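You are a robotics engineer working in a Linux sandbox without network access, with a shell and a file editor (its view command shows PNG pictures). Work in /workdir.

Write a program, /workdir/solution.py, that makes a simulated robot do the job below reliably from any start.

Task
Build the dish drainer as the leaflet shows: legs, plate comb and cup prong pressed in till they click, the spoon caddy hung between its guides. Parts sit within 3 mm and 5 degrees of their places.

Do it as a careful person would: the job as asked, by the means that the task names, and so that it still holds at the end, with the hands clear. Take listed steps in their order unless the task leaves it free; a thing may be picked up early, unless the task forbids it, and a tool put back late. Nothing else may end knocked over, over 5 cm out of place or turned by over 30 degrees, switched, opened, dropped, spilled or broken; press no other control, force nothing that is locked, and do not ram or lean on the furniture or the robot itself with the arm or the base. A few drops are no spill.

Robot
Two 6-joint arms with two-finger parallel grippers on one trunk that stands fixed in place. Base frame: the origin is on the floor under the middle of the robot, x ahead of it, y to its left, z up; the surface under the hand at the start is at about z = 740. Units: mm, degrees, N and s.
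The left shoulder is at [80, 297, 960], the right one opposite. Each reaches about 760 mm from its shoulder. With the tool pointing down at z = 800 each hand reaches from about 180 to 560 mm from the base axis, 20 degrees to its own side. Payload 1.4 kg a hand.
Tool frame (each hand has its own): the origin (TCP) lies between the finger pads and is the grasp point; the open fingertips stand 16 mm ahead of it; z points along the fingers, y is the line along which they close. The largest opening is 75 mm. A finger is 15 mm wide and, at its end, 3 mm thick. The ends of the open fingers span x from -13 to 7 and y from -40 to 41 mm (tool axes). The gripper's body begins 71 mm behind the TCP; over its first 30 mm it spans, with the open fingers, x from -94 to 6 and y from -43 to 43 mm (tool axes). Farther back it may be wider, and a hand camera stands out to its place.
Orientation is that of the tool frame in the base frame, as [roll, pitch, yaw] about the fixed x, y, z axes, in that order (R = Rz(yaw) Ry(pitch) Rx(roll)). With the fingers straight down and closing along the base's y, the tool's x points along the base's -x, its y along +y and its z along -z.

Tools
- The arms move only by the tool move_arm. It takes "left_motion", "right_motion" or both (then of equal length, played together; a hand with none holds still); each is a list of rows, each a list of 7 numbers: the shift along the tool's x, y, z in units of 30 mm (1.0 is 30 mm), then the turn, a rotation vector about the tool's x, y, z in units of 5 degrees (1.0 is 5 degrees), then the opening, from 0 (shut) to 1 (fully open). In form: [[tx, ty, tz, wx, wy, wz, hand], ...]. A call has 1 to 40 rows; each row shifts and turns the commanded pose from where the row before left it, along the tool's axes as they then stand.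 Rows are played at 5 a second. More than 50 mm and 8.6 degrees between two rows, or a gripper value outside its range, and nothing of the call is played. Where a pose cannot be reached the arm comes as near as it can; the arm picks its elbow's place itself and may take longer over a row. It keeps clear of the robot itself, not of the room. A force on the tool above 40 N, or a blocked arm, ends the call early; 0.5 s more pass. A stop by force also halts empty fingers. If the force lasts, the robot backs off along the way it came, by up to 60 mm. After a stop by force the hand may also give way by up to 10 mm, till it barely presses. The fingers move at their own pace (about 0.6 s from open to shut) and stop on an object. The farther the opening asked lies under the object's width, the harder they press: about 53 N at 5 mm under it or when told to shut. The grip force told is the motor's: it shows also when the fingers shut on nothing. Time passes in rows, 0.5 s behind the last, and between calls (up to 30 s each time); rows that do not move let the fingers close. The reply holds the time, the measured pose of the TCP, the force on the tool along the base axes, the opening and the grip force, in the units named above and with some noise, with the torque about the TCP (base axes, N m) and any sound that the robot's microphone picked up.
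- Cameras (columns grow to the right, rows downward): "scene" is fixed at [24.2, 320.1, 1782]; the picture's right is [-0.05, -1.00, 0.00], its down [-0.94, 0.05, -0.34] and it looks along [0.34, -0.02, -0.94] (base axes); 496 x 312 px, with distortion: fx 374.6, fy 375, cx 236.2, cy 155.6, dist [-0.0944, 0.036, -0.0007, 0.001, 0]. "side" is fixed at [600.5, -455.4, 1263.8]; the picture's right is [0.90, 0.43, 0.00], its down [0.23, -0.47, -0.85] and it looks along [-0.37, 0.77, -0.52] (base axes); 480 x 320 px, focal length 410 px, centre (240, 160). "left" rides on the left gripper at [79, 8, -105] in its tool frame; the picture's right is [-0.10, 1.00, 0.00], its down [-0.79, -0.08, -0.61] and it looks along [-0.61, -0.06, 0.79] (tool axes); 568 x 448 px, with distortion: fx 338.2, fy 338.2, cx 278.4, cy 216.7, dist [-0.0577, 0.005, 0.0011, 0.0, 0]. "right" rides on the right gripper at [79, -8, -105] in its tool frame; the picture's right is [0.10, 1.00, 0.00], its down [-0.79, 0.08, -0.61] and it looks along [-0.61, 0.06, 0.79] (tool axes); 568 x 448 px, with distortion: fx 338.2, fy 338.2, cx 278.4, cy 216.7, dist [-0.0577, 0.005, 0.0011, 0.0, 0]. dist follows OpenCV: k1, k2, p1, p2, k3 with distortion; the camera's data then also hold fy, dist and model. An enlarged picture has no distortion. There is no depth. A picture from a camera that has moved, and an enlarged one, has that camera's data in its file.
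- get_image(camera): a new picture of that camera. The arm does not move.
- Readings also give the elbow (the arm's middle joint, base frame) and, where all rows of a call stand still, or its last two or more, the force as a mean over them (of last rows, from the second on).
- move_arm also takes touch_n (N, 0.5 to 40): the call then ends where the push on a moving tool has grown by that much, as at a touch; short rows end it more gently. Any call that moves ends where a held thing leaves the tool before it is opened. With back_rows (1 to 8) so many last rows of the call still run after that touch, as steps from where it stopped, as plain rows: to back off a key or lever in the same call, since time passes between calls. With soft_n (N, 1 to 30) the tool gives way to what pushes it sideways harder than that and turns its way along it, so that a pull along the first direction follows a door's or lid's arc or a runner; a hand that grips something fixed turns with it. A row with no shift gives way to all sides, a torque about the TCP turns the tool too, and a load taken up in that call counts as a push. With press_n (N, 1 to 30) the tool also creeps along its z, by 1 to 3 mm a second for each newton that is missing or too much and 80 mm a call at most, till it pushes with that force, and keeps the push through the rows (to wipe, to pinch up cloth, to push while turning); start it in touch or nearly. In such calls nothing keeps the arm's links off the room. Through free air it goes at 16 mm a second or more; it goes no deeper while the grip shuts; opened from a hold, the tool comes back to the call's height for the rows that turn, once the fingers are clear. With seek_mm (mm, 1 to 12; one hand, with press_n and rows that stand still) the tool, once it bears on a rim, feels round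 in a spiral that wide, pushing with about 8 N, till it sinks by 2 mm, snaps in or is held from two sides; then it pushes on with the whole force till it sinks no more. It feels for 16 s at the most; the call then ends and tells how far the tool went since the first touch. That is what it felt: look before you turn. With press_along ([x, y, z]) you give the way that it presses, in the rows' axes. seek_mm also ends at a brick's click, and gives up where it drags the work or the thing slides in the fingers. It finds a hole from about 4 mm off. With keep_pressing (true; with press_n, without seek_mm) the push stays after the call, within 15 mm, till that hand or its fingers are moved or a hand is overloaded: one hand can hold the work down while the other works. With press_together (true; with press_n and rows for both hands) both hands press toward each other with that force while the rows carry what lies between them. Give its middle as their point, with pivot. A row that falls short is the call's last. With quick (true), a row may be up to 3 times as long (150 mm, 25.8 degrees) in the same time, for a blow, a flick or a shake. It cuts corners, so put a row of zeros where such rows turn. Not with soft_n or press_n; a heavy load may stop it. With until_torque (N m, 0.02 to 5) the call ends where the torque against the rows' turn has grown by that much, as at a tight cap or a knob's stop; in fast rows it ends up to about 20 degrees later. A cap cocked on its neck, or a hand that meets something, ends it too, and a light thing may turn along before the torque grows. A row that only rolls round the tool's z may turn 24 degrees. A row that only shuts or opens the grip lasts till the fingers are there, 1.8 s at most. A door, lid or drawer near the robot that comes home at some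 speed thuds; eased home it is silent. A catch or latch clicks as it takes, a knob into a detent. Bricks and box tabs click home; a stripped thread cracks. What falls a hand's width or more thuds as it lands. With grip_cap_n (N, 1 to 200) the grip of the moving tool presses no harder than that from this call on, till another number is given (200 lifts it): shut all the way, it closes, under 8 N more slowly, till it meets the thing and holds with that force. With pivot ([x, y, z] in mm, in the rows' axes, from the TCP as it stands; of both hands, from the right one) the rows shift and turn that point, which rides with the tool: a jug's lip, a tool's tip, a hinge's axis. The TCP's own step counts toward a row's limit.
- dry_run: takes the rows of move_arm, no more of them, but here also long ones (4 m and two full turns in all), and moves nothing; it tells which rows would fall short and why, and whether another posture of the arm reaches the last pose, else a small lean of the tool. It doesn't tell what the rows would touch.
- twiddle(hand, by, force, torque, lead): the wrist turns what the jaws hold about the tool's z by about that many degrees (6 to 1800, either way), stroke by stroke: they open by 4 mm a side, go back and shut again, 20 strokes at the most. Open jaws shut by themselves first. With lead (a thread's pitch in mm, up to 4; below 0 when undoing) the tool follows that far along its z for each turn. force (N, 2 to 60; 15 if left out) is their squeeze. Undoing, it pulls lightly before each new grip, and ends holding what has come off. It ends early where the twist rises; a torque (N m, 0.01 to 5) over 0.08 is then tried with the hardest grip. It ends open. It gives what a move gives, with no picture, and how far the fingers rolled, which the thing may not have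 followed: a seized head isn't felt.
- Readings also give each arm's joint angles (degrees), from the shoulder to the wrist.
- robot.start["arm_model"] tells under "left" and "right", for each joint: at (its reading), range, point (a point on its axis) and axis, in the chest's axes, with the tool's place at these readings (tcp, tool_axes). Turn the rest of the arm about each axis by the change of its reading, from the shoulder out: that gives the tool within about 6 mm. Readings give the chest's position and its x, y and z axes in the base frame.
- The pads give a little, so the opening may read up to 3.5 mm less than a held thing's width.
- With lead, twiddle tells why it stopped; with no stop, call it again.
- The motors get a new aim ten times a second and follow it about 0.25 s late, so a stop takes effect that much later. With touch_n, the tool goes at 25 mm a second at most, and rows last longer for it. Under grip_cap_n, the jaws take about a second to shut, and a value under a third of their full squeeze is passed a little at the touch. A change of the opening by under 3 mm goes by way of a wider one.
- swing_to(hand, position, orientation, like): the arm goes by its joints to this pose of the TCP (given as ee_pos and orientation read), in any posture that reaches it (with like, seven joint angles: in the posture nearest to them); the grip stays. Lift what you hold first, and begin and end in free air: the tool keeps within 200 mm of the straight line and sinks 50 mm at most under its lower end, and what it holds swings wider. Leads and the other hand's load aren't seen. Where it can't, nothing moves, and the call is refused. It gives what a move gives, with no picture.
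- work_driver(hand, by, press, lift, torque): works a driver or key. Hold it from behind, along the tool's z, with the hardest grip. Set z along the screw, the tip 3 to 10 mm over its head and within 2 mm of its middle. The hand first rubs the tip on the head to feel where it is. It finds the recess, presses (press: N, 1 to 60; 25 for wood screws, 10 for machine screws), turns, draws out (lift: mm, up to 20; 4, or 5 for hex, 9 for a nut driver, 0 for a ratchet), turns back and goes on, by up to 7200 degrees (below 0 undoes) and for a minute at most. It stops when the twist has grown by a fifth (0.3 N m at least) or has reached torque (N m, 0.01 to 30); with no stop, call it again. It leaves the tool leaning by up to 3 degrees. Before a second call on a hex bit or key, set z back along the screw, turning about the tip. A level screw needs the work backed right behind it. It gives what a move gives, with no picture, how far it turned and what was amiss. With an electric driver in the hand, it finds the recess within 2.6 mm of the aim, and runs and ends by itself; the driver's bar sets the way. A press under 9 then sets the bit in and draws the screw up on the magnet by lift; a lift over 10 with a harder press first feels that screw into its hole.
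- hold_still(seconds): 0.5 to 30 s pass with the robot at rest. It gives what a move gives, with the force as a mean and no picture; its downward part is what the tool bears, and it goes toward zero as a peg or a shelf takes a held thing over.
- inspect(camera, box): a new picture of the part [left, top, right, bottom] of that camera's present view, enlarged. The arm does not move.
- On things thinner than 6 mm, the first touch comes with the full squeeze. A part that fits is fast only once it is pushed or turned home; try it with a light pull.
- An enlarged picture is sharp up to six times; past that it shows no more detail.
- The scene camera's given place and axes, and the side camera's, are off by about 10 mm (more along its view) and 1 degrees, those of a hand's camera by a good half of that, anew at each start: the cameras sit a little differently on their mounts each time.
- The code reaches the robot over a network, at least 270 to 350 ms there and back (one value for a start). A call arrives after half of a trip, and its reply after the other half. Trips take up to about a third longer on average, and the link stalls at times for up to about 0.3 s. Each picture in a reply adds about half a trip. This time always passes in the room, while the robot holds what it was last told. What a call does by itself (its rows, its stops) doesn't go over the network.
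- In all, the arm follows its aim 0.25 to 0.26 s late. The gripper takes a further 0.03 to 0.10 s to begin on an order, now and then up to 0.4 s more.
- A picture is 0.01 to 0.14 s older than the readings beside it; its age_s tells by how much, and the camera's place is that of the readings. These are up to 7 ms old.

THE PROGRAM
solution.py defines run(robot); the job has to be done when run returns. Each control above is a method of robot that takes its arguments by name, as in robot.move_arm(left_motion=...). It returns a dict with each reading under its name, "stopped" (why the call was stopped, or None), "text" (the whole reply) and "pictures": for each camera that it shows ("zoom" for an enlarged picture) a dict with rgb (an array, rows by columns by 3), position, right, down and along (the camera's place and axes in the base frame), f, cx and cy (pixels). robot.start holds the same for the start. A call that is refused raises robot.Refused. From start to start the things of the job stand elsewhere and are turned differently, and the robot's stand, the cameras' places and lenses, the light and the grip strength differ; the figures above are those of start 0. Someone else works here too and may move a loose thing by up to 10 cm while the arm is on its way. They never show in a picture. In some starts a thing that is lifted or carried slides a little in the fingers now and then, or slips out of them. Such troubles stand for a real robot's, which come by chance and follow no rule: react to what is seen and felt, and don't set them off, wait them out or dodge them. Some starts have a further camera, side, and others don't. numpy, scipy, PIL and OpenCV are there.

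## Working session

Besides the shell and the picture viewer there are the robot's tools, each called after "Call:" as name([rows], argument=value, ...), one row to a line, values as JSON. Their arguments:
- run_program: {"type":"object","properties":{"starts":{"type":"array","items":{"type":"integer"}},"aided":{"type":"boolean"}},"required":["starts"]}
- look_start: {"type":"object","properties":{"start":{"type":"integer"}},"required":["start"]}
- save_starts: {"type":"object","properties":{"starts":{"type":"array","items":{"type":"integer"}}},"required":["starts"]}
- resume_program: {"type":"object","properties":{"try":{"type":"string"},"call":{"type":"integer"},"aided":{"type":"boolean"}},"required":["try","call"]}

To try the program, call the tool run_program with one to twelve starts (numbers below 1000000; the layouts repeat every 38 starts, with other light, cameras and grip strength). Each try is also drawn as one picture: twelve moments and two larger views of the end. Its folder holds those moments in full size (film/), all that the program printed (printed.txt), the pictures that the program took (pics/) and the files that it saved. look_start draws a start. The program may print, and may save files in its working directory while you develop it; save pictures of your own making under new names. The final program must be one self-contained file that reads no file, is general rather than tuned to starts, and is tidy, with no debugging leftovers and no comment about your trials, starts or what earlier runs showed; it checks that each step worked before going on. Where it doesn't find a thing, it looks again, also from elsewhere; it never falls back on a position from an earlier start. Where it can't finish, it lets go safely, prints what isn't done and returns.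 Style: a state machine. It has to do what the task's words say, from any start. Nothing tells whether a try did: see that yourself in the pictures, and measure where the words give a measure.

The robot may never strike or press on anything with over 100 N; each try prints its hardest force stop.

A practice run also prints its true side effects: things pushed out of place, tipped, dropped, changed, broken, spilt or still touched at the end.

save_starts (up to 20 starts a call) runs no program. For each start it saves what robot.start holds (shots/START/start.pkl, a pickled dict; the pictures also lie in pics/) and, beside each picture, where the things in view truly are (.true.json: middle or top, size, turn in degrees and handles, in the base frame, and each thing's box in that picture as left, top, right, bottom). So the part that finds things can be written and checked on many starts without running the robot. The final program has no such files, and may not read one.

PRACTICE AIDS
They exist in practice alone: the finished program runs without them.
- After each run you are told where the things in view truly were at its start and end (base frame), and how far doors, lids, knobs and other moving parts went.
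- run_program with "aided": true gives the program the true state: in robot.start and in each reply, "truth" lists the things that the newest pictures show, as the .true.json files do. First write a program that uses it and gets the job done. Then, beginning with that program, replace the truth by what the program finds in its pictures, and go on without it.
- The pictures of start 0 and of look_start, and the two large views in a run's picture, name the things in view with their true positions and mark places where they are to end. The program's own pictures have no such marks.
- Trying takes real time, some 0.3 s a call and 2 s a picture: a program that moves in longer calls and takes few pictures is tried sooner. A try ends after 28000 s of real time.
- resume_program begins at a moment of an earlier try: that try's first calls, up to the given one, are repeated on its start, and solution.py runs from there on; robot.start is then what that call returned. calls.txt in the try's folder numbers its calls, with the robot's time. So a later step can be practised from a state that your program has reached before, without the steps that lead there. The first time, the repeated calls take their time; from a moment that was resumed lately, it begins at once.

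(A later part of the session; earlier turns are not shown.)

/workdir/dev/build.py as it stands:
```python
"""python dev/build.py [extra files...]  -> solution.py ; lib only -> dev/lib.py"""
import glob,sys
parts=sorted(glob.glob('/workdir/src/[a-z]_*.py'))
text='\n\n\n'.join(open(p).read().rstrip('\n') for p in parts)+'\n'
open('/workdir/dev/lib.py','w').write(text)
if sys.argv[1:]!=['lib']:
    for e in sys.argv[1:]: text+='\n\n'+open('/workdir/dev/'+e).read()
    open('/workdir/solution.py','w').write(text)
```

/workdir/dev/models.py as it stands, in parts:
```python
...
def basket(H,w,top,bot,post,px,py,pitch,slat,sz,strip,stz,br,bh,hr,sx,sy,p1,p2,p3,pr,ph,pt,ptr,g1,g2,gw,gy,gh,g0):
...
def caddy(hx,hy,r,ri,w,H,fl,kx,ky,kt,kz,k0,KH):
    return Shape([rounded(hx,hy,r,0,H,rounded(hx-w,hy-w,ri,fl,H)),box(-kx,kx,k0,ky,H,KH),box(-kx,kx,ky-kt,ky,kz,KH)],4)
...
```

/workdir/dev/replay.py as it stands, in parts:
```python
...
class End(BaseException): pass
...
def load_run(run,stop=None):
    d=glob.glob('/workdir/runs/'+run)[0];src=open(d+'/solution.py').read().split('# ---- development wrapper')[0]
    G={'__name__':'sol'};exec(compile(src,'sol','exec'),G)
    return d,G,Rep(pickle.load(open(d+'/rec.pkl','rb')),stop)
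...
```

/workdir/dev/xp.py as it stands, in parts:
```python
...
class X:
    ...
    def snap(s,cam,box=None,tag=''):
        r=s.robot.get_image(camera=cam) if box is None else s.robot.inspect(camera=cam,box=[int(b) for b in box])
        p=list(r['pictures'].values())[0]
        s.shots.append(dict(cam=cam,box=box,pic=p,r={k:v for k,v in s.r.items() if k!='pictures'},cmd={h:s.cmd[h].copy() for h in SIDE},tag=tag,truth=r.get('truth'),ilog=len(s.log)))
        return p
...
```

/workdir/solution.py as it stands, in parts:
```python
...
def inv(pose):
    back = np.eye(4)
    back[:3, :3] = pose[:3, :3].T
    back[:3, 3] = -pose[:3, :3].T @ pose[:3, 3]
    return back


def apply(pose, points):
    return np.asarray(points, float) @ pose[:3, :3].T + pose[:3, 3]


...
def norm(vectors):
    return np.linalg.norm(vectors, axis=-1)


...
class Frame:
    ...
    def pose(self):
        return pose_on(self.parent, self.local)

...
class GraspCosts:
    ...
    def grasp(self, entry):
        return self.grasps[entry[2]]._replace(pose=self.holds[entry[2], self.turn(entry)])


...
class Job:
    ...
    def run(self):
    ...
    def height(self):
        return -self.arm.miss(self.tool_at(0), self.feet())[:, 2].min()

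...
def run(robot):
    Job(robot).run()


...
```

```bash
cd /workdir/dev; python ce.py '02[3458]*' caddy 2>&1 | tail -60; for d in ../runs/02[458]*; do echo -n "$(basename $d) "; grep -o ' cad:.*|' $d/printed.txt; done
```

```text
2.5 18.0 23_75 l sight [-0.7  0.2 -0.7] err [1.7 2.6 0.0] along -0.7 jump [-0.4  0.8 -0.2]
2.5 30.0 25_102 r sight [-0.8  0.1 -0.5] err [-0.1 -0.7  1.6] along -0.9 jump [-0.9 -0.1 -0.2]
2.5 10.0 25_93 l sight [ 0.7  0.1 -0.7] err [ 1.1 -0.4  0.4] along 0.4 jump [ 0.8 -0.1 -0.7]
2.5 18.0 28_114 l sight [ 0.7  0.1 -0.7] err [ 0.8 -0.8  1.3] along -0.3 jump [ 0.7 -0.2  5.2]
2.5 25.0 23_72 l sight [ 0.8  0.1 -0.6] err [ 0.8 -0.1 -0.2] along 0.8 jump [-0.4 -0.1 -0.5]
2.5 25.0 28_111 l sight [ 0.7  0.1 -0.7] err [-1.9 -2.0  1.0] along -2.3 jump [ 1.0  0.0 -0.8]
2.5 30.0 23_86 l sight [ 0.8  0.1 -0.5] err [ 0.4 -1.1 -0.2] along 0.4 jump [1.8 0.5 0.2]
2.5 35.0 23_69 r sight [ 0.8  0.2 -0.5] err [3.0 0.3 0.6] along 2.3 jump [ 2.4  1.4 -0.2]
2.5 35.0 24_72 r sight [ 0.9  0.2 -0.5] err [ 0.2 -1.0 -0.6] along 0.2 jump [2.1 1.3 0.4]
2.5 35.0 25_100 r sight [ 0.8  0.3 -0.5] err [-0.8 -1.7  0.8] along -1.5 jump [ 1.2  1.6 -0.7]
2.5 35.0 25_94 l sight [ 0.9  0.1 -0.5] err [ 2.0  0.5 -0.3] along 1.9 jump [2.5 0.7 1.5]
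2.5 35.0 28_100 r sight [ 0.8  0.3 -0.5] err [-1.0 -1.8  0.4] along -1.5 jump [ 1.5  1.4 -0.1]
2.5 35.0 28_110 r sight [ 0.8  0.3 -0.5] err [ 8.0  3.5 -0.4] along 7.8 jump [1.8 1.2 0.0]
2.5 25.0 24_91 l sight [ 0.2 -0.8 -0.6] err [-0.8  1.4 -0.4] along -1.0 jump [-0.1  1.6  0.0]
2.5 25.0 24_82 l sight [ 0.3  0.7 -0.6] err [-2.1 -0.9  1.1] along -1.9 jump [1.7 1.6 0.6]
2.5 25.0 28_115 r sight [ 0.1  0.8 -0.6] err [ 1.1  1.6 -0.2] along 1.5 jump [ 0.3  0.4 -1.0]
2.5 25.0 28_120 l sight [ 0.3  0.7 -0.6] err [0.1 1.7 1.2] along 0.5 jump [1.1 0.2 0.8]
2.5 10.0 25_103 l sight [-0.2 -0.7 -0.7] err [ 0.8 -0.5  0.4] along -0.1 jump [-0.4  0.0 -1.0]
2.5 10.0 25_98 l sight [-0.3 -0.6 -0.7] err [ 1.0 -0.1 -0.3] along 0.0 jump [-0.4  0.1  1.5]
55 0.0 23_70 l sight [ 0.0 -0.5 -0.9] err [-2.0 -0.8  2.1] along -1.4 jump [-0.1  0.4  1.0]
55 0.0 23_85 l sight [-0.1 -0.5 -0.8] err [-3.8 -1.2  1.7] along -0.4 jump [-0.4 -0.4  0.1]
55 0.0 24_87 l sight [-0.1 -0.4 -0.9] err [1.2 0.1 2.2] along -2.1 jump [-0.1 -0.5  1.9]
55 0.0 24_88 l sight [ 0.0 -0.5 -0.9] err [1.5 0.8 1.3] along -1.5 jump [-0.4 -0.2 -0.5]
55 0.0 24_90 l sight [-0.0 -0.5 -0.9] err [-1.5 -0.6  1.1] along -0.7 jump [0.0 1.4 0.0]
55 0.0 25_99 l sight [-0.1 -0.5 -0.9] err [-0.9 -1.5 -0.6] along 1.4 jump [-0.3  0.0  1.4]
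55 10.0 23_71 l sight [-0.1 -0.6 -0.8] err [3.6 2.0 1.8] along -2.8 jump [ 0.0 -0.8  0.6]
55 10.0 23_78 l sight [ 0.0  0.6 -0.8] err [1.1 1.2 1.0] along -0.0 jump [ 0.4  0.8 -0.3]
55 10.0 23_80 l sight [ 0.0 -0.6 -0.8] err [-1.1 -0.6  1.9] along -1.2 jump [-0.1  1.2  0.6]
55 10.0 24_83 l sight [-0.1 -0.6 -0.8] err [ 0.4 -0.8  1.5] along -0.9 jump [ 0.0 -1.7  0.5]
55 10.0 24_89 r sight [-0.1  0.6 -0.8] err [-0.2  0.9  1.1] along -0.3 jump [ 0.1  0.8 -0.5]
55 10.0 25_101 l sight [ 0.0  0.6 -0.8] err [4.3 3.0 0.2] along 1.7 jump [ 0.0  0.8 -7.5]
55 10.0 25_96 l sight [ 0.0  0.7 -0.7] err [2.3 2.2 1.1] along 0.7 jump [-0.1 -0.5  1.4]
55 10.0 25_97 l sight [-0.1 -0.6 -0.8] err [-1.9 -2.3 -0.4] along 1.8 jump [-0.2 -1.3  2.0]
55 10.0 28_116 l sight [ 0.0  0.6 -0.8] err [0.1 0.1 0.8] along -0.6 jump [ 0.1  1.1 -1.7]
55 10.0 28_118 l sight [ 0.0 -0.6 -0.8] err [-0.1 -0.6  0.9] along -0.4 jump [0.0 0.4 3.3]
55 10.0 28_121 l sight [-0.1 -0.6 -0.8] err [-0.2 -0.7  0.8] along -0.2 jump [ 0.0 -0.6  0.9]
55 18.0 25_104 r sight [-0.0  0.7 -0.7] err [-1.8 -0.5  2.6] along -2.2 jump [-0.2  1.0  0.7]
55 25.0 24_74 l sight [-0.1 -0.8 -0.7] err [ 1.6 -0.0 -1.7] along 1.0 jump [-0.2  2.1  1.0]
55 25.0 25_95 l sight [ 0.0  0.8 -0.6] err [-0.4  0.2 -0.0] along 0.1 jump [ 0.1  0.2 -0.9]
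55 30.0 23_79 r sight [-0.0  0.8 -0.6] err [1.0 2.6 1.1] along 1.4 jump [ 0.7  2.8 -0.2]
55 30.0 24_81 l sight [-0.1 -0.8 -0.6] err [0.8 0.2 0.1] along -0.3 jump [0.5 0.4 0.9]
55 30.0 24_84 r sight [ 0.0  0.8 -0.6] err [1.6 2.8 1.6] along 1.4 jump [ 0.3  2.4 -2.0]
55 30.0 28_117 r sight [-0.0  0.8 -0.6] err [1.3 2.4 1.2] along 1.4 jump [0.2 3.2 1.8]
55 30.0 28_119 l sight [-0.1 -0.8 -0.6] err [-0.2 -1.1 -0.3] along 1.0 jump [-0.1 -0.2  1.5]
55 30.0 28_122 r sight [ 0.0  0.8 -0.5] err [-1.4  2.1  1.4] along 1.0 jump [0.2 3.0 0.5]
55 35.0 23_73 r sight [ 0.0  0.9 -0.5] err [-0.7  2.6 -0.7] along 2.6 jump [-1.2  2.3 -0.7]
55 35.0 24_92 l sight [ 0.1  0.9 -0.5] err [-1.4  1.7  0.7] along 1.1 jump [-0.5  3.7  3.6]
024_start72  cad:r(15)(7)(15)(7)(15)(7)(14)(1) |
024_start74  cad:r_ cad:l(15)(0) |
024_start81  cad:r_ cad:l(14)(6)(15)(0) |
024_start82  cad:l(15)(6)(15)(1) |
024_start83  cad:r_ cad:l(15)(1) |
024_start84  cad:r(13)(1) |
024_start87  cad:r_ cad:l(14)(1) |
024_start88  cad:r_ cad:l(15)(0) |
024_start89  cad:r(14)(7)(14)(1) |
024_start90  cad:r_!_!_!_!_ cad:l(15)(1) |
024_start91  cad:r_ cad:l(15)(1) |
024_start92  cad:l(15)(0) |
025_start100  cad:r_ cad:r(15)(7)(15)(7)(15)(0) |
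025_start101  cad:r_ cad:l(14)(0) |
025_start102  cad:r(15)(1) |
025_start103  cad:r_ cad:l! cad:l(15)(-0) |
025_start104  cad:r(15)(2) |
025_start93  cad:l(14)(0) |
025_start94  cad:r_ cad:l(13)(6)(15)(1) |
025_start95  cad:l(15)(1) |
025_start96  cad:l(14)(1) |
025_start97  cad:r_ cad:l(15)(0) |
025_start98  cad:r_ cad:l! cad:l(15)(-1) |
025_start99  cad:r_ cad:l(15)(0) |
028_start100  cad:r_ cad:r(14)(7)(14)(7)(15)(6)(13)(1) |
028_start110  cad:r! cad:r(15)(7)(12)(6)(15)(7)(15)(6)(14)(6)(14)(1) |
028_start111  cad:r!(13)(7)!!_ cad:l(15)(1) |
028_start114  cad:l! cad:l(15)(2) |
028_start115  cad:r(14)(0) |
028_start116  cad:r_ cad:l(14)(1) |
028_start117  cad:r(14)(1) |
028_start118  cad:r_ cad:l(15)(0) |
028_start119  cad:r_ cad:l(15)(5)(15)(-1) |
028_start120  cad:l(14)(1) |
028_start121  cad:r_ cad:l(14)(1) |
028_start122  cad:r(15)(-0) |
```

```bash
cd /workdir; cat src/i_plan.py
```

```text
# ------------------------------------------------------------------------------------------------------- planning

HOVER = 90.0    # how far over a grasp or a place the hand comes and goes

# One carry: the arm, its grasp on the part as it now stands, and where the part goes, on which support.
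Carry = namedtuple('Carry', 'cost arm grasp support seat final')


def strain(joints, margin=3):
    """How awkward a posture is; infinite where the arm can't take it with so many degrees to spare."""
    _, _, elbow, pitch, bend, roll = np.moveaxis(joints, -1, 0)
    possible = ((joints > JOINT_LOW + margin) & (joints < JOINT_HIGH - margin)).all(-1) & (elbow > LEAST_ELBOW + margin)
    cost = ((np.maximum(55 - elbow, 0) / 15) ** 2 + (np.maximum(pitch - 72, 0) / 10) ** 2
            + (bend / 30) ** 2 + (roll / 80) ** 2)
    return np.where(possible, cost, np.inf)


def much_alike(poses, pose):
    return norm((poses - pose) * (50, 50, 50, 1)).max(-1) < 11


def clearance(body, pose, cloud):
    """How far a body at this pose stays from the points and from the table."""
    points = apply(inv(pose), cloud)
    points = points[body.bounds.outside_by(points) < 40]
    return body.outside_by(points).min(initial=min(40, apply(pose, body.corners)[:, 2].min() - TABLE))


def trunk_gap(hand, joints, opening, lifts=(0,)):
    """How far the gripper stays from the robot's trunk at these readings, and when lifted by so much from there."""
    corners = apply(tool_pose(hand, joints), gripper_body(opening).corners)
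    return TRUNK.outside_by(np.vstack([corners + (0, 0, lift) for lift in lifts])).min() - 10


class GraspCosts:
    """For each arm, pose of a part and grasp, the cost of having the hand there. Until an entry is checked for
    collisions it is only a lower bound."""

    def __init__(self, arms, part, poses, grasps, cloud):
        self.arms, self.part, self.poses, self.grasps, self.cloud = arms, part, np.array(poses), grasps, cloud
        self.holds = part.kind.turns @ np.array([grasp.pose for grasp in grasps])[:, None]
        batches = (self.poses[k:k + 50, None, None] @ self.holds for k in range(0, len(poses), 50))
        self.options = np.hstack([[self.effort(arm, tools) for arm in arms] for tools in batches])
        for k, grasp in enumerate(grasps):
            upward = (self.poses[:, None] @ self.holds[k])[..., 2, :]
            lowest = (upward[..., :3] @ gripper_body(grasp.opening).corners.T).min(-1) + upward[..., 3]
            self.options[:, :, k] += np.where(lowest > TABLE, grasp.cost / 2, np.inf)
        self.costs, self.checked = self.options.min(-1), set()

    def effort(self, arm, tools):
        """The strain at these tool poses and above them. A hold that has failed costs more, most of all for the place
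        that it was meant for. A grasp yet to be made may turn out differently, so it needs more to spare."""
        margin, lift = (1, 40) if len(self.grasps) == 1 else (3, 60)
        cost = strain(arm.joints_for(tools), margin) + 0.2 * strain(arm.joints_for(shift(z=lift) @ tools), margin)
        return cost + sum(2 * much_alike(self.holds, carry.grasp.pose)
                          + 4 * much_alike(tools, pose_on(carry.support, carry.seat) @ carry.grasp.pose)
                          for carry in self.part.failed_carries if carry.arm is arm)

    def turn(self, entry):
        return self.options[entry].argmin()

    def holds_up(self, entry):
        """Makes the cost of an entry (arm, pose, grasp) exact; False if that raised it notably."""
        before, arm, pose = self.costs[entry], self.arms[entry[0]], self.poses[entry[1]]
        cloud = np.vstack([self.cloud, apply(pose, self.part.shape.cloud)])
        while (option := (*entry, self.turn(entry))) not in self.checked and np.isfinite(self.options[option]):
            self.checked.add(option)
            self.options[option] += self.tightness(arm, pose @ self.holds[option[2:]], self.grasps[entry[2]], cloud)
        self.costs[entry] = self.options[entry].min()
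        return self.costs[entry] <= 1.2 * before

    def tightness(self, arm, tool, grasp, cloud):
        """The cost of having little room; that includes the room that the command needs for pressing."""
        joints = arm.joints_for(tool)
        gap = np.min([clearance(gripper_body(grasp.opening), tool, cloud),
                      trunk_gap(arm.hand, joints, grasp.opening, np.arange(-20, HOVER + 1, 10))])
        if not gap > 0.5:
            return np.inf
        bend = joint_torques(link_frames(arm.hand, joints)[:6], tool[:3, 3], (0, 0, -1)) / arm.STIFFNESS
        cramped = FITTINGS[self.part.name].clicks and sum(trunk_gap(arm.hand, joints + force * bend, grasp.opening) < 0
                                                          for force in (5, 10, 15, 20))
        return (max(7 - gap, 0) / 2.5) ** 2 + 4 * cramped

    def grasp(self, entry):
        return self.grasps[entry[2]]._replace(pose=self.holds[entry[2], self.turn(entry)])


class Planner:
    RELAY = 8.0     # the cost of putting a part down on the way
    CELL = 2        # mm in the map of the table

    def __init__(self, scene):
        self.scene = scene
        self.table = np.zeros(ground_grid(self.CELL).shape[:2], np.uint8)   # where there is known to be table

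    def cloud(self, without=None):
        return np.vstack([np.zeros((0, 3))] + [apply(thing.pose(), thing.shape.cloud) for thing in self.scene.things
                                               if thing.found and thing is not without])

    def cells(self, points):
        return (np.clip(points[..., :2], AREA[0], AREA[1] - self.CELL) - AREA[0]) / self.CELL

    def map_table(self, camera, view):
        """The table lies under and between the things, and goes on as far as the picture shows the same colour."""
        cloud, between = self.cloud(), np.zeros_like(self.table)
        cv2.fillConvexPoly(between, cv2.convexHull(self.cells(cloud[cloud[:, 2] < TABLE + 3]).astype(np.int32)), 1)
        points = apply(inv(camera.pose()), ground_grid(self.CELL) + (0, 0, TABLE))
        log = np.log(sample(view.smooth, view.project(points)) + 4)
        tint = cv2.blur(np.dstack([log[..., ::2] - log[..., 1:2], log[..., 1] / 5]), (3, 3))
        bare = (between > 0) & ~np.any([thing.covers(ground_grid(self.CELL)) for thing in self.scene.large], axis=0)
        alike = (norm(tint - np.median(tint[bare], axis=0)) < 0.11) & view.shows(points)
        _, regions = cv2.connectedComponents(cv2.morphologyEx(alike | between, cv2.MORPH_OPEN, np.ones((7, 7))))
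        joined = np.uint8(regions == np.median(regions[between > 0]))
        whole = cv2.morphologyEx(joined, cv2.MORPH_CLOSE, np.ones((25, 25)), borderValue=0)
        self.table = cv2.erode(whole, np.ones((15, 15))) | between

    def over_table(self, point):
        return sample(self.table, self.cells(point[:2] + 50 * np.array(QUADRANTS))).all()

    def spots(self, part, rests, step=15, most=1200):
        """Free places (support, seat) on the table, the tray or the pan; those nearest to both arms."""
        free, grid = self.table.copy(), ground_grid(step).reshape(-1, 3)
        free[tuple(self.cells(self.cloud(part)).astype(int).T[::-1])] = 0
        room = cv2.distanceTransform(free, cv2.DIST_L2, 5) * self.CELL
        grid, poses = grid[sample(room, self.cells(grid)) > 12], []
        for rest in rests:
            for yaw in yaws_of(part.kind, rest, 30):
                pose = resting(part.shape, rest, 0, 0, TABLE, yaw)
                outline = np.unique(apply(pose, part.shape.cloud) * (1, 1, 0) // 4, axis=0) * 4 + 2
                fits = sample(room, self.cells(grid[:, None] + outline)).min(1) > 9
                poses += [shift(*point) @ pose for point in grid[fits]]
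        poses.sort(key=lambda pose: sum(norm(pose[:3, 3] - arm_base(hand)) for hand in SIDE))
        places = []
        for pose in poses[:most]:
            support = next((thing for thing in (self.scene.tray, self.scene.pan) if thing.covers(pose[:3, 3])), None)
            places.append((support, inv(support.pose()) @ shift(z=4) @ pose if support else pose))
        return places

    def stops(self, part):
        """The places where a part can be left standing; a leg needs a socket for that."""
        return self.scene.free_seats(part) if part.name == 'leg' else self.spots(part, part.kind.rests[:1])

    def costs(self, part, places, arms, grasps):
        return GraspCosts(arms, part, [pose_on(*place) for place in places], grasps, self.cloud(part))

    def surcharge(self, part, support, seat):
        """How awkward this place makes the later steps."""
        if part is not self.scene.basket:
            return 0.0
        return sum(min(self.costs(later, [(support, seat @ BASKET_PLACES[later.name])], self.scene.arms,
                                  later.kind.grasps).costs.min(), 40) for later in self.scene.inserts)

    def next_carry(self, part, goals):
        """The first carry of the cheapest way to one of the goals, or None. It thinks of putting the part down on the
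        way, and of rarer grasps, only where it sees no good way without."""
        grasps = part.kind.grasps
        best = self.cheapest(part, goals, [], grasps)
        if best is None or best.cost > 1.6 * self.RELAY:
            best = self.cheapest(part, goals, self.stops(part), grasps)
        if best is None:
            lying = self.spots(part, part.kind.rests[1:], 50, 250)
            best = self.cheapest(part, goals, self.stops(part) + lying, grasps + part.kind.rescues)
        return best

    def cheapest(self, part, goals, stops, grasps):
        """Finds the cost still to go from each place, backward from the goals; then checks the best way for
        collisions, and does that over till the best way holds up."""
        arms, places = self.scene.arms, goals + stops
        table = self.costs(part, places, arms, grasps)
        if part.parent in arms:
            first_arms, pick = [part.parent], None
            width = round(part.parent.width)
            drop = self.costs(part, places, first_arms, [Grasp(inv(part.local), width, min(width + 14, 75), 0)])
        else:
            first_arms, pick, drop = arms, self.costs(part, [(None, part.pose())], arms, grasps), table
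        ends = [self.surcharge(part, *goal) for goal in goals]
        ends = np.r_[ends - np.min(ends), np.full(len(stops), np.inf)]
        while True:
            to_go = [ends]
            for _ in range(3 * bool(stops)):
                onward = (table.costs + to_go[-1][:, None]).min(1, keepdims=True)
                to_go.append(np.where(np.isfinite(ends), ends, self.RELAY + (table.costs + onward).min((0, 2))))
            total = drop.costs + to_go.pop()[:, None] + (pick.costs if pick else 0)
            entry = np.unravel_index(total.argmin(), total.shape)
            if np.isinf(total[entry]):
                return None
            pickup = entry[0], 0, entry[2]
            checks, place = [(drop, entry)] + [(pick, pickup)] * bool(pick), entry[1]
            while place >= len(goals):
                onward = table.costs[:, place:place + 1] + table.costs + to_go.pop()[:, None]
                arm, later, grasp = np.unravel_index(onward.argmin(), onward.shape)
                checks += [(table, (arm, place, grasp)), (table, (arm, later, grasp))]
                place = later
            if all([costs.holds_up(checked) for costs, checked in checks]):
                break
        support, seat = places[entry[1]]
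        grasp = pick.grasp(pickup) if pick else drop.grasps[0]
        seat = seat @ drop.grasp(entry).pose @ inv(grasp.pose)
        return Carry(total[entry], first_arms[entry[0]], grasp, support, seat, entry[1] < len(goals))

    def route(self, arm, goal):
        """Joint angles to pass on the way to the goal, so that the hand and its load keep clear of the things."""
        cloud, start = self.cloud(arm.held), arm.joints
        opening = round(max(arm.width, arm.opening))
        bodies = [(gripper_body(opening), np.eye(4))]
        if arm.held:
            bodies.append((Body([arm.held.shape.bounds]), arm.held.local))

        def gap_at(joints):
            tool = shift(*arm.errors[:3]) @ tool_pose(arm.hand, joints + arm.joint_errors(arm.causes))
            return min([clearance(body, tool @ local, cloud) for body, local in bodies]
                       + [trunk_gap(arm.hand, joints, opening) * 3 + 30])

        wanted, best = min(28, 0.8 * gap_at(start), 0.8 * gap_at(goal)), None
        for shoulder, elbow in ((0, 0), (5, 0), (10, 4), (16, 6), (20, 20), (28, 15), (35, 35)):
            lift = np.array([0, -shoulder, elbow, 0, 0, 0])
            corners = np.clip([start, start + lift, goal + lift, goal], JOINT_LOW + 1, JOINT_HIGH - 1)
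            path = np.vstack([np.linspace(a, b, int(abs(b - a).max() / 3) + 2)[1:]
                              for a, b in zip(corners, corners[1:])])
            gap = min(map(gap_at, path))
            if best is None or gap > best[0] + 1:
                best = gap, path
            if gap >= wanted:
                break
        return best[1]
```

```bash
cd /workdir/runs; for r in 028_start110 028_start100 024_start72 024_start81 024_start82 024_start89 025_start94 028_start119; do echo == $r; awk '/STATE seat caddy/{p=1} /STATE release caddy/{p=0} p' $r/log.txt | grep 'lower' | grep None | cut -c1-140; done; cat ../src/f_arm.py | sed -n 95,191p
```

```text
== 028_start110
[435]   lower True None miss [ 0.3 -1.4 -0.9] max 1.41 rot [ 2.6 -0.  -0.1] F [1.  0.9 0.3] h 14.95
[445]   lower False None miss [ -0.3  -0.9 -10.4] max 1.0 rot [0.4 0.3 0.3] F [1.5 1.7 3.3] h 6.51
[459]   lower True None miss [0.6 0.3 1.6] max 0.72 rot [2.9 0.  0.1] F [ 2.4  3.  -0.5] h 12.41
[466]   lower False None miss [ 0.8 -1.2 -9.4] max 1.48 rot [1.2 0.4 0. ] F [1.8 1.2 3.5] h 5.52
[484]   lower True None miss [-0.5 -0.8 -0.7] max 0.96 rot [ 3.1 -0.1 -0. ] F [-4.7 -5.3 -1.6] h 14.8
[493]   lower False None miss [ -1.4  -2.7 -11.3] max 3.07 rot [0.6 0.6 0. ] F [2.7 1.6 3.1] h 7.46
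[508]   lower True None miss [-0.3 -1.3 -0.8] max 1.4 rot [2.6 0.4 0.2] F [1.3 1.1 0.3] h 14.87
[514]   lower False None miss [-1.7 -3.6 -9.8] max 4.07 rot [1.8 1.3 0.3] F [1.7 1.8 4.7] h 6.19
[533]   lower True None miss [ 3.5 -0.6 -0.2] max 3.51 rot [2.8 0.2 0.1] F [ 0.3 -0.4  0.3] h 14.24
[539]   lower False None miss [ 1.2 -3.1 -9.8] max 3.39 rot [1.5 1.1 0.2] F [-1.  -0.8  3.4] h 6.18
[557]   lower True None miss [-2.8 -2.2 -0.4] max 3.55 rot [2.7 0.4 0.1] F [-2.3 -2.  -0.5] h 14.42
[574]   lower False None miss [-4.8 -0.9 -4.5] max 4.9 rot [-0.1  0.8  0.1] F [3.4 2.8 3.8] h 0.8
== 028_start100
[449]   lower True None miss [ 0.4 -0.4 -0.4] max 0.59 rot [ 2.6 -0.1  0.2] F [ 0.6  0.  -0.8] h 14.43
[456]   lower False None miss [ -1.9  -2.7 -10.2] max 3.31 rot [ 1.3  0.9 -0. ] F [-2.2 -1.   3.4] h 6.53
[472]   lower True None miss [ 2.5 -0.1 -0.3] max 2.48 rot [ 3.1 -0.   0.2] F [0.4 0.1 0.6] h 14.37
[481]   lower False None miss [ -0.   -3.5 -10.4] max 3.57 rot [ 0.4  0.7 -0.2] F [ 0.  -0.1  2.8] h 6.7
[499]   lower True None miss [ 0.9 -0.5 -0.8] max 1.04 rot [ 3.1 -0.2  0.1] F [ 0.1 -1.4  0.7] h 14.82
[506]   lower False None miss [-2.9 -1.5 -9.8] max 3.27 rot [1.2 0.7 0.1] F [-0.4  0.2  3.8] h 6.09
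[522]   lower True None miss [-1.4 -0.2  1.4] max 1.47 rot [ 3.3 -0.3  0.2] F [1.3 0.1 0. ] h 12.66
[538]   lower False None miss [-4.5 -1.7 -4.5] max 4.82 rot [ 0.2  0.8 -0.1] F [1.4 1.3 3. ] h 0.76
== 024_start72
[454]   lower True None miss [ 0.7 -1.1 -0.6] max 1.38 rot [2.5 0.1 0.2] F [-0.9 -0.6  0.4] h 14.61
[460]   lower False None miss [ -3.9  -2.4 -10.4] max 4.66 rot [1.6 1.2 0.5] F [ 1.1 -0.8  5.5] h 6.82
[479]   lower True None miss [ 0.8 -1.8 -0.6] max 2.04 rot [ 3.  -0.5  0.3] F [-0.8 -1.  -0.4] h 14.77
[487]   lower False None miss [ -0.4  -1.7 -10.4] max 1.84 rot [1.1 0.6 0.3] F [3.3 1.4 4. ] h 6.56
[503]   lower True None miss [ 1.3 -0.9 -0.9] max 1.59 rot [3.  0.1 0. ] F [1.1 0.3 0.7] h 14.93
[511]   lower False None miss [  1.5  -1.8 -10.4] max 2.38 rot [ 1.   0.9 -0.1] F [1.4 1.1 5. ] h 6.71
[528]   lower True None miss [-0.  -0.2 -0.4] max 0.28 rot [2.6 0.1 0.2] F [ 0.2 -0.1  0.5] h 14.47
[538]   lower False None miss [-4.2 -3.9 -4.4] max 5.87 rot [1.3 1.3 0.4] F [1.9 0.2 5.8] h 0.83
== 024_start81
[465]   lower True None miss [ 0.6 -0.7 -0. ] max 0.95 rot [-0.3  3.2 -0.1] F [3.5 1.1 0.3] h 14.03
[478]   lower False None miss [ 0.2 -0.2 -9.8] max 0.27 rot [0.  0.4 0. ] F [1.2 0.5 6.7] h 5.81
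[497]   lower True None miss [ 0.3 -0.1 -0.8] max 0.32 rot [-0.3  2.9  0. ] F [1.3 0.  1.9] h 14.87
[506]   lower False None miss [ 0.6 -0.3 -4.3] max 0.69 rot [-0.   1.3 -0.2] F [0.8 0.6 4.4] h 0.33
== 024_start82
[377]   lower True None miss [ 0.3  1.2 -0.6] max 1.28 rot [-0.1 -2.9  0.1] F [-1.5  0.4  0.8] h 14.59
[383]   lower False None miss [ -3.6   0.6 -10. ] max 3.63 rot [ 0.2 -0.7 -0. ] F [-1.4 -0.1  4.8] h 6.12
[399]   lower True None miss [ 0.4 -0.3 -0.9] max 0.49 rot [-0.1 -2.8 -0.1] F [ 0.  -0.3  1. ] h 14.94
[406]   lower False None miss [-0.2 -0.4 -4.8] max 0.5 rot [-0.2 -1.1 -0.2] F [-2.2  0.1  5.5] h 0.82
== 024_start89
[424]   lower True None miss [-0.7  1.7 -0.4] max 1.87 rot [-0.3 -2.8 -0.2] F [0.4 1.8 0.7] h 14.41
[433]   lower False None miss [  0.2   0.7 -11.2] max 0.76 rot [ 0.  -0.6 -0.1] F [1.6 1.9 7.4] h 7.2
[449]   lower True None miss [-0.7 -1.6 -0.2] max 1.71 rot [-0.1 -3.  -0.2] F [-1.5  0.3  0.4] h 14.23
[460]   lower False None miss [-1.  -0.5 -5. ] max 1.15 rot [-0.  -0.6 -0. ] F [1.5 2.3 5.9] h 0.98
== 025_start94
[509]   lower True None miss [ 0.8 -1.2  1.1] max 1.46 rot [ 2.8 -0.4 -0. ] F [ 2.7 -2.2 -0.2] h 12.9
[520]   lower False None miss [-9.   0.7 -9. ] max 9.04 rot [ 2.5  2.7 -0.2] F [-0.2 -0.9  2.6] h 6.03
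[540]   lower True None miss [-0.8 -1.4 -1. ] max 1.59 rot [ 2.8 -0.2 -0. ] F [ 1.1 -0.9 -0.8] h 15.06
[553]   lower False None miss [-2.7 -1.1 -4.3] max 2.9 rot [ 0.3  1.  -0.1] F [ 2.2 -2.1  5.1] h 0.65
== 028_start119
[440]   lower True None miss [-0.3  0.2 -0.5] max 0.41 rot [-0.4  2.8 -0.2] F [ 2.7 -0.1  0.7] h 14.56
[452]   lower False None miss [-0.8 -0.8 -9.2] max 1.21 rot [-0.3  0.8 -0.1] F [ 1.  -0.1  5.3] h 5.31
[466]   lower True None miss [ 0.1  1.2 -0.6] max 1.2 rot [-0.   2.9  0. ] F [ 3.1 -0.3 -0.1] h 14.67
[480]   lower False None miss [-0.9  0.8 -3.5] max 1.26 rot [-0.1  1.2  0.1] F [-0.1  0.   4.5] h -0.52
        for joints in path:
            if np.isnan(joints).any():
                raise Setback(f'the {self.hand} arm is too short')
            start = poses[-1]
            move = to_move(inv(start) @ tool_pose(self.hand, np.clip(joints + self.TRIM, JOINT_LOW, JOINT_HIGH)))
            count = int(max(norm(move[:3]) / 48, norm(move[3:]) / 8.3)) + 1
            for k in range(count):
                poses.append(start @ from_move(move * (k + 1) / count))
                step = to_move(inv(poses[-2]) @ poses[-1])
                rows.append([*(step[:3] / 30).tolist(), *(step[3:] / 5).tolist(), min(self.opening / 75, 1.0)])
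        for first in range(0, len(rows), 40):
            motion = {self.hand + '_motion': rows[first:first + 40]}
            if 'fall short' in self.robot.dry_run(**motion)['text']:
                raise Setback(f'the {self.hand} arm cannot get there')
            reply = self.robot.move_arm(**motion)
            self.command = poses[min(first + 40, len(rows))]
            self.take(reply)
            if reply['stopped']:
                self.stand_still()
                raise Setback(reply['stopped'])

    def stand_still(self):
        """After a stop the commanded pose isn't known exactly; a swing to where the arm stands settles it."""
        self.command = self.read_pose
        position, orientation, like = (self.reply[f'{self.hand}_{name}']
                                       for name in ('ee_pos', 'orientation', 'joint angles'))
        self.take(self.robot.swing_to(hand=self.hand, position=position, orientation=orientation, like=like))

    def aim(self):
        """The joint angles that the arm is being told."""
        return self.joints + self.lag - self.TRIM

    def travel(self, waypoints, pace=1.0):
        """Goes through these joint angles, easing in and out."""
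        waypoints = np.array([self.aim(), *waypoints])
        poses = [tool_pose(self.hand, joints) for joints in waypoints]
        moves = np.array([to_move(inv(a) @ b) for a, b in zip(poses, poses[1:])])
        rows = np.r_[0, np.cumsum(np.maximum(norm(moves[:, :3]) / 26, norm(moves[:, 3:]) / 5) + 1e-6)] / pace
        times = rows[-1] * np.sin(np.linspace(0, np.pi / 2, int(rows[-1]) + 3)[1:]) ** 2
        self.play(np.transpose([np.interp(times, rows, column) for column in waypoints.T]))

    def line_to(self, pose, pace=0.5):
        """Moves the tool straight to the pose, leading each joint by what friction holds it back."""
        start = self.pose()
        move = to_move(inv(start) @ pose)
        path = np.array([self.joints_near(start @ from_move(move * share)) for share in np.linspace(0, 1, 7)[1:]])
        self.travel(path + np.clip((path - self.joints) / 0.4, -1, 1) * self.FRICTION, pace)

    def rise(self, height):
        self.line_to(shift(z=height) @ self.pose())

    def nudge(self, move, point):
        """Adds a small move, in the room's axes and about the point, to the command."""
        moved = shift(*point) @ from_move(move) @ shift(*-point) @ self.pose()
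        step = self.joints_for(moved) - self.joints_for(self.pose())
        if self.joints[2] + step[2] < LEAST_ELBOW - 2.5:
            raise Setback(f'the {self.hand} arm is too short')
        self.play([self.aim() + step])

    def miss(self, goal, points):
        """The way from the tool's pose to the goal, for each of the points, which ride on the tool."""
        return apply(goal, points) - apply(self.pose(), points)

    def lower(self, goal, points, tolerance=None):
        """Sinks to the goal in small steps; with a tolerance, it steers the points sideways to within that.
        False if something holds the tool up; `touchdown` is the pose to which it last sank."""
        self.touchdown, unanswered, waits, free_force = self.pose(), 0, 0, np.clip(self.force[2], -1, 2)
        for _ in range(40):
            misses = self.miss(goal, points)
            above, aside = -misses[:, 2].mean(), norm(misses[:, :2]).max()
            wait = tolerance is not None and aside > tolerance + max(above, 0) / 3 + waits / 10
            if above < 1 and not wait:
                return True
            move = np.zeros(6)
            if tolerance is not None:
                move = np.r_[0.55 * misses.mean(0), (0.25, 0.25, 0.5) * to_move(goal @ inv(self.pose()))[3:]]
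            move[2] = -min(0.6 * above, 0 if wait else 3.5)
            self.nudge(move, apply(self.pose(), points).mean(0))
            sunk = max(above + self.miss(goal, points)[:, 2].mean(), 0)
            unanswered = max(unanswered - move[2] - 2.5 * sunk, 0)
            waits += wait
            if sunk > 0.5:
                self.touchdown = self.pose()
            pushed_aside = tolerance is None and norm(self.miss(self.touchdown, points).mean(0)[:2]) > 3.5
            if unanswered > (1 if pushed_aside or self.force[2] > free_force + 4.5 else 8) or waits > 12:
                break
        return False

    def push(self, goal, point, force):
        """Bears down at the point, with the tool held at the goal sideways."""
        goal = shift(z=self.pose()[2, 3] - goal[2, 3]) @ goal
        joints = self.joints_for(goal) + joint_torques(self.links[:6], point, (0, 0, -force)) / self.STIFFNESS
        self.play([self.aim() + (joints - self.aim()) * share for share in (0.33, 0.67, 1, 1)])

    def set_opening(self, opening, rows=5):
        self.opening = opening
        self.play([self.aim()] * rows)
```

```bash
cd /workdir/dev; cat replay.py evs.py; nproc; free -g; ls ../runs/02[458]*/events.pkl 2>/dev/null | wc -l; grep -h wall ../runs/028*/printed.txt | sed 's/.*|//'
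```

```text
"""replay.py run : replays the run's own solution.py on its recording; saves events.pkl (for evs.py)"""
import sys,os,pickle,glob,cv2,numpy as np
def unpack(r):
    if isinstance(r,dict) and r.get('pictures'): return dict(r,pictures={k:dict(p,rgb=cv2.imdecode(p['rgb'],1)) for k,p in r['pictures'].items()})
    return r
class End(BaseException): pass
class Rep:
    class Refused(Exception): pass
    def __init__(s,d,stop=None): s.start=d['start'];s.log=d['log'];s.i=0;s.stop=stop
    def __getattr__(s,name):
        def g(**k):
            if name=='dry_run' and not(s.i<len(s.log) and s.log[s.i][0]==name): return dict(text='')
            if s.i>=len(s.log) or s.i==s.stop: raise End()
            n,kk,r=s.log[s.i];s.i+=1
            if n==name=='move_arm' and len(list(k.values())[0])!=len(list(kk.values())[0]): n,kk,r=s.log[s.i];s.i+=1
            assert n==name,(s.i,n,name)
            if isinstance(r,str): raise s.Refused(r)
            return unpack(r)
        return g
def load_run(run,stop=None):
    d=glob.glob('/workdir/runs/'+run)[0];src=open(d+'/solution.py').read().split('# ---- development wrapper')[0]
    G={'__name__':'sol'};exec(compile(src,'sol','exec'),G)
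    return d,G,Rep(pickle.load(open(d+'/rec.pkl','rb')),stop)
def job_at(run,stop):
    d,G,R=load_run(run,stop);J=G['Job'](R)
    try: J.run()
    except End: pass
    return G,J,R
if __name__=='__main__':
  for run in sys.argv[1:]:
    d,G,R=load_run(run,int(os.environ.get('STOP',0)) or None);J=G['Job'](R);S=J.scene;ev=[];depth=[0]
    def enc(x):
        if isinstance(x,G['Frame']): return ('F',S.belief.frames.index(x))
        if isinstance(x,G['View']): return ('V',x.call)
        if x is S: return ('S',0)
        if x is J.finder: return ('D',0)
        return ('X',x)
    vi=G['View'].__init__
    def init(s,p): vi(s,p);s.call=R.i
    G['View'].__init__=init
    def wrap(c,n):
        f=getattr(G[c],n)
        def g(*a,**k):
            top=depth[0]==0;i0=R.i;depth[0]+=1
            try: r=f(*a,**k)
            finally: depth[0]-=1
            if top: ev.append((i0,R.i,n,[enc(x) for x in a],k,[(t.found,t.fitted) for t in S.things],a[0].command if n=='take' else None))
            return r
        setattr(G[c],n,g)
    for c,ns in dict(Arm='take',Scene='observe_all observe see_fingers',Finder='find',Thing='ride_on feel jostle put').items():
        for n in ns.split(): wrap(c,n)
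    p=G['Arm'].push;pushes=[]
    def push(a,goal,point,force):
        c0=a.command
        try: p(a,goal,point,force)
        finally:
            c=c0
            for r in R.log[R.i-1][1][a.hand+'_motion']: c=c@G['from_move'](np.r_[np.array(r[:3])*30,np.array(r[3:6])*5])
            m=G['to_move'](G['inv'](a.read_pose)@c)
            if force>10: print(run,R.i,J.part.name,force,'lean %.0f'%(180-G['tilt_of'](a.pose())),'off %.0f %.0f'%(G['norm'](m[:3]),G['norm'](m[3:])),(G['solve_joints'](a.hand,c)-a.joints).round(0),a.force,a.sounds,'BLOCKED'*bool(a.reply['stopped']))
    if os.environ.get('PUSH'): G['Arm'].push=push
    try: J.run()
    except End: pass
    pickle.dump(ev,open(d+'/events.pkl','wb'))
"""evs.py run... : replays the recorded events with the current lib; writes /tmp/ev_RUN/log.txt and stats.pkl"""
import sys,os,pickle,glob
from replay import unpack
def play(run,stop=None):
    d=glob.glob('/workdir/runs/'+run)[0];G={'__name__':'x'}
    out='/tmp/ev_'+run;os.makedirs(out,exist_ok=True);os.chdir(out)
    exec(compile(open('/workdir/dev/lib.py').read()+open('/workdir/dev/dbg.py').read(),'lib','exec'),G)
    if not os.environ.get('DRAW'): G['_draw']=lambda *a:None
    rec=pickle.load(open(d+'/rec.pkl','rb'));ev=pickle.load(open(d+'/events.pkl','rb'));log=rec['log']
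    from fake import Fake
    class R(Fake):
        i=0;truth=[];t=0
        log=property(lambda s:range(s.i))
        @property
        def pics(s):
            a=s.i
            while a>0 and 'camera' in log[a-1][1]: a-=1
            p={}
            while a<len(log) and 'camera' in log[a][1]:
                p.setdefault(log[a][1]['camera'],[]).extend(unpack(log[a][2])['pictures'].values());a+=1
            return {c:([] if min(z['f'] for z in v)<1.05*rec['start']['pictures'][c]['f'] else [rec['start']['pictures'][c]])+sorted(v,key=lambda z:z['f']) for c,v in p.items()}
        def __init__(s): s.start=rec['start'];s.n=0
    r=G['_REC']=R();J=G['Job'](r);S=J.scene;views={}
    def dec(k,x):
        if k=='V':
            if x not in views: views.clear();views[x]=G['View'](list(unpack(log[x-1][2])['pictures'].values())[0])
            r.truth=log[x-1][2].get('truth') or [];return views[x]
        return S.belief.frames[x] if k=='F' else S if k=='S' else J.finder if k=='D' else x
    for i0,i1,n,a,k,flags,cmd in ev:
        if stop and i1>=stop: break
        r.i=i1;a=[dec(*x) for x in a]
        if n!='find':
            for t,f in zip(S.things,flags): t.found,t.fitted=f
        S.join_stand()
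        if cmd is not None: a[0].command=cmd
        if n in('ride_on',): G['LOG']('RIDE',a[0].name)
        getattr(a[0],n)(*a[1:],**k)
    open('log.txt','w').write('\n'.join(G['_LOG'])+'\n')
    return G,J,dec
if __name__=='__main__':
    from multiprocessing import Pool
    def one(r): play(r)
    with Pool(2) as p: p.map(one,sys.argv[1:],1)
2
               total        used        free      shared  buff/cache   available
Mem:               3           0           1           0           2           3
Swap:              0           0           0
0
 wall 896 cpu 76
 wall 981 cpu 79
 wall 1049 cpu 103
 wall 729 cpu 71
 wall 721 cpu 68
 wall 958 cpu 79
 wall 728 cpu 68
 wall 777 cpu 65
 wall 849 cpu 75
 wall 669 cpu 60
 wall 756 cpu 75
 wall 786 cpu 64
```

```bash
cd /workdir/dev; cat > cv.py <<'EOF'
"""cv.py RUN...: open-loop replay of the caddy's last carry with variants of the in-hand depth noise"""
import sys,copy,numpy as np
from replay import *
def one(run):
    d,G,R=load_run(run);J=G['Job'](R);S=J.scene;ev=[];depth=[0];snap=[None];orig={}
    def enc(x):
        if isinstance(x,G['Frame']): return ('F',S.belief.frames.index(x))
        if x is S: return ('S',0)
        if x is J.finder: return ('D',0)
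        return ('X',x)
    def wrap(c,n):
        f=orig[c,n]=getattr(G[c],n)
        def g(*a,**k):
            top=depth[0]==0;depth[0]+=1
            try: r=f(*a,**k)
            finally: depth[0]-=1
            if top and snap[0]: ev.append((n,[enc(x) for x in a],k,a[0].command if n=='take' else None))
            return r
        setattr(G[c],n,g)
    for c,ns in dict(Arm='take',Scene='observe_all observe',Thing='ride_on feel jostle put').items():
        for n in ns.split(): wrap(c,n)
    grip=G['Job'].grip;low=G['Arm'].lower;rel=G['Job'].release
    def grip_(s):
        if s.part.name=='caddy': snap[0]=copy.deepcopy(S,{id(R):R});ev.clear()
        return grip(s)
    def low_(a,g,p,t=None):
        r=low(a,g,p,t)
        if t is None and J.part.name=='caddy' and J.plan.final and J.height()<10: ev.append(('mark',G['inv'](a.pose())@a.touchdown,J.height()<3.5,None))
        return r
    def rel_(s):
        if s.part.name=='caddy' and s.plan.final: raise End()
        return rel(s)
    G['Job'].grip=grip_;G['Arm'].lower=low_;G['Job'].release=rel_
    try: J.run()
    except End: pass
    for (c,n),f in orig.items(): setattr(G[c],n,f)
    doubt=G['Scene'].doubt;out='%s w%.0f l%.0f'%(run[1:].replace('start',''),J.plan.grasp.width,180-G['tilt_of'](J.plan.grasp.pose));inv,apply=G['inv'],G['apply']
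    for sig in (0,1.5,4):
        def doubt_(s,camera,frame):
            cov=doubt(s,camera,frame)
            if frame is s.caddy and frame.parent is camera.parent:
                v=apply(inv(frame.pose()),camera.pose()[:3,3])-(0,0,60);v*=sig/np.linalg.norm(v);cov[:3,:3]+=np.outer(v,v)
            return cov
        G['Scene'].doubt=doubt_
        T=copy.deepcopy(snap[0],{id(R):R});out+=' |'
        for n,a,k,cmd in ev:
            if n=='mark':
                f=np.array(G['FITTINGS']['caddy'].feet);e=(apply(inv(T.basket.pose()@G['BASKET_PLACES']['caddy'])@T.caddy.parent.pose()@a@T.caddy.local,f)-f).mean(0)
                out+=' OK %.1f %.1f %.1f'%tuple(e) if k else ' (%.1f)'%e[0];continue
            a=[T.belief.frames[x] if t=='F' else T if t=='S' else x for t,x in a]
            if cmd is not None: a[0].command=cmd
            getattr(a[0],n)(*a[1:],**k)
    print(out,flush=True)
if __name__=='__main__': one(sys.argv[1])
EOF
(cd ../runs; ls -d 02[458]_*) | (nohup xargs -n1 -P2 python cv.py > /tmp/cv.txt 2>&1 &) ; python build.py; cd ..; head -40 solution.py; tail -5 solution.py; grep -n -i "truth\|open(\|debug\|start [0-9]\|trial" solution.py; python -m pyflakes solution.py 2>&1 | head
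```

```text
"""Builds the dish drainer: legs into the pan, basket onto the legs, then plate comb, cup prong and spoon caddy.

Things are found by colour and located by fitting their edges in the pictures. One Kalman filter holds their poses
together with the errors of the arms and cameras. The state machine at the end of the file does the job.
Units: mm, degrees, N. A pose is a 4x4 matrix; a "move" is a shift and a rotation vector, six numbers.
"""
import itertools
from collections import Counter, namedtuple
from contextlib import suppress
from functools import lru_cache
from operator import itemgetter

import cv2
import numpy as np
from scipy import ndimage
from scipy.linalg import block_diag
from scipy.spatial import ConvexHull
from scipy.spatial.transform import Rotation

TABLE = 740.0
AREA = np.array([[150, -560], [1000, 900]])     # the corners of the ground on which things are sought


# ---------------------------------------------------------------------------------------------------------- poses

def rot(axis, degrees):
    """A turn about a coordinate axis (0, 1 or 2)."""
    c, s = np.cos(np.radians(degrees)), np.sin(np.radians(degrees))
    i, j = (axis + 1) % 3, (axis + 2) % 3
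    pose = np.eye(4)
    pose[i, i], pose[i, j], pose[j, i], pose[j, j] = c, -s, s, c
    return pose


def shift(x=0.0, y=0.0, z=0.0):
    pose = np.eye(4)
    pose[:3, 3] = x, y, z
    return pose


    return aims[odds.argmax()]


def run(robot):
    Job(robot).run()
python3.13: No module named pyflakes
```

```bash
cd /workdir/dev; cat fin.py
```

```text
"""fin.py RUNGLOB: end-state errors from the last truths of aided runs"""
import pickle,glob,sys,numpy as np
np.set_printoptions(precision=1,suppress=True,linewidth=200)
def R(a): a=np.radians(a);return np.array([[np.cos(a),-np.sin(a),0],[np.sin(a),np.cos(a),0],[0,0,1]])
def judge(T):
    """T: list of (name, centre, yaw)"""
    g=lambda n:[(np.array(c,float),y) for m,c,y in T if m.endswith(n)]
    (p,py),(b,by)=g('pan')[0],g('basket')[0];w=lambda a,m:(a+m/2)%m-m/2
    out={'legs':max(np.linalg.norm(abs((c-p)@R(py))-(115,70,36)) for c,_ in g('leg')),'n':len(g('leg'))}
    out['basket']=(np.linalg.norm(b-p-(0,0,93)),w(by-py,180))
    for n,o,m in (('comb',(-50,0,0.3),180),('prong',(75,0,16.4),1e-6),('caddy',(60,-111.3,-9),360)):
        c,y=g(n)[0];d=(c-b)@R(by)-o;out[n]=(np.linalg.norm(d),w(y-by,m))
        if n=='caddy': out['cd']=d
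    return ' '.join('%s %s'%(k,np.round(v,1)) for k,v in out.items())
if __name__=='__main__':
  for d in sorted(glob.glob('/workdir/runs/'+sys.argv[1])):
    L=pickle.load(open(d+'/rec.pkl','rb'))['log'];last={}
    for _,_,r in L:
        if isinstance(r,dict) and r.get('truth'):
            for n in {t['name'] for t in r['truth']}: last[n]=[(t['name'],t['centre'],t['yaw']) for t in r['truth'] if t['name']==n]
    print(d[-8:],judge(sum(last.values(),[])))
```

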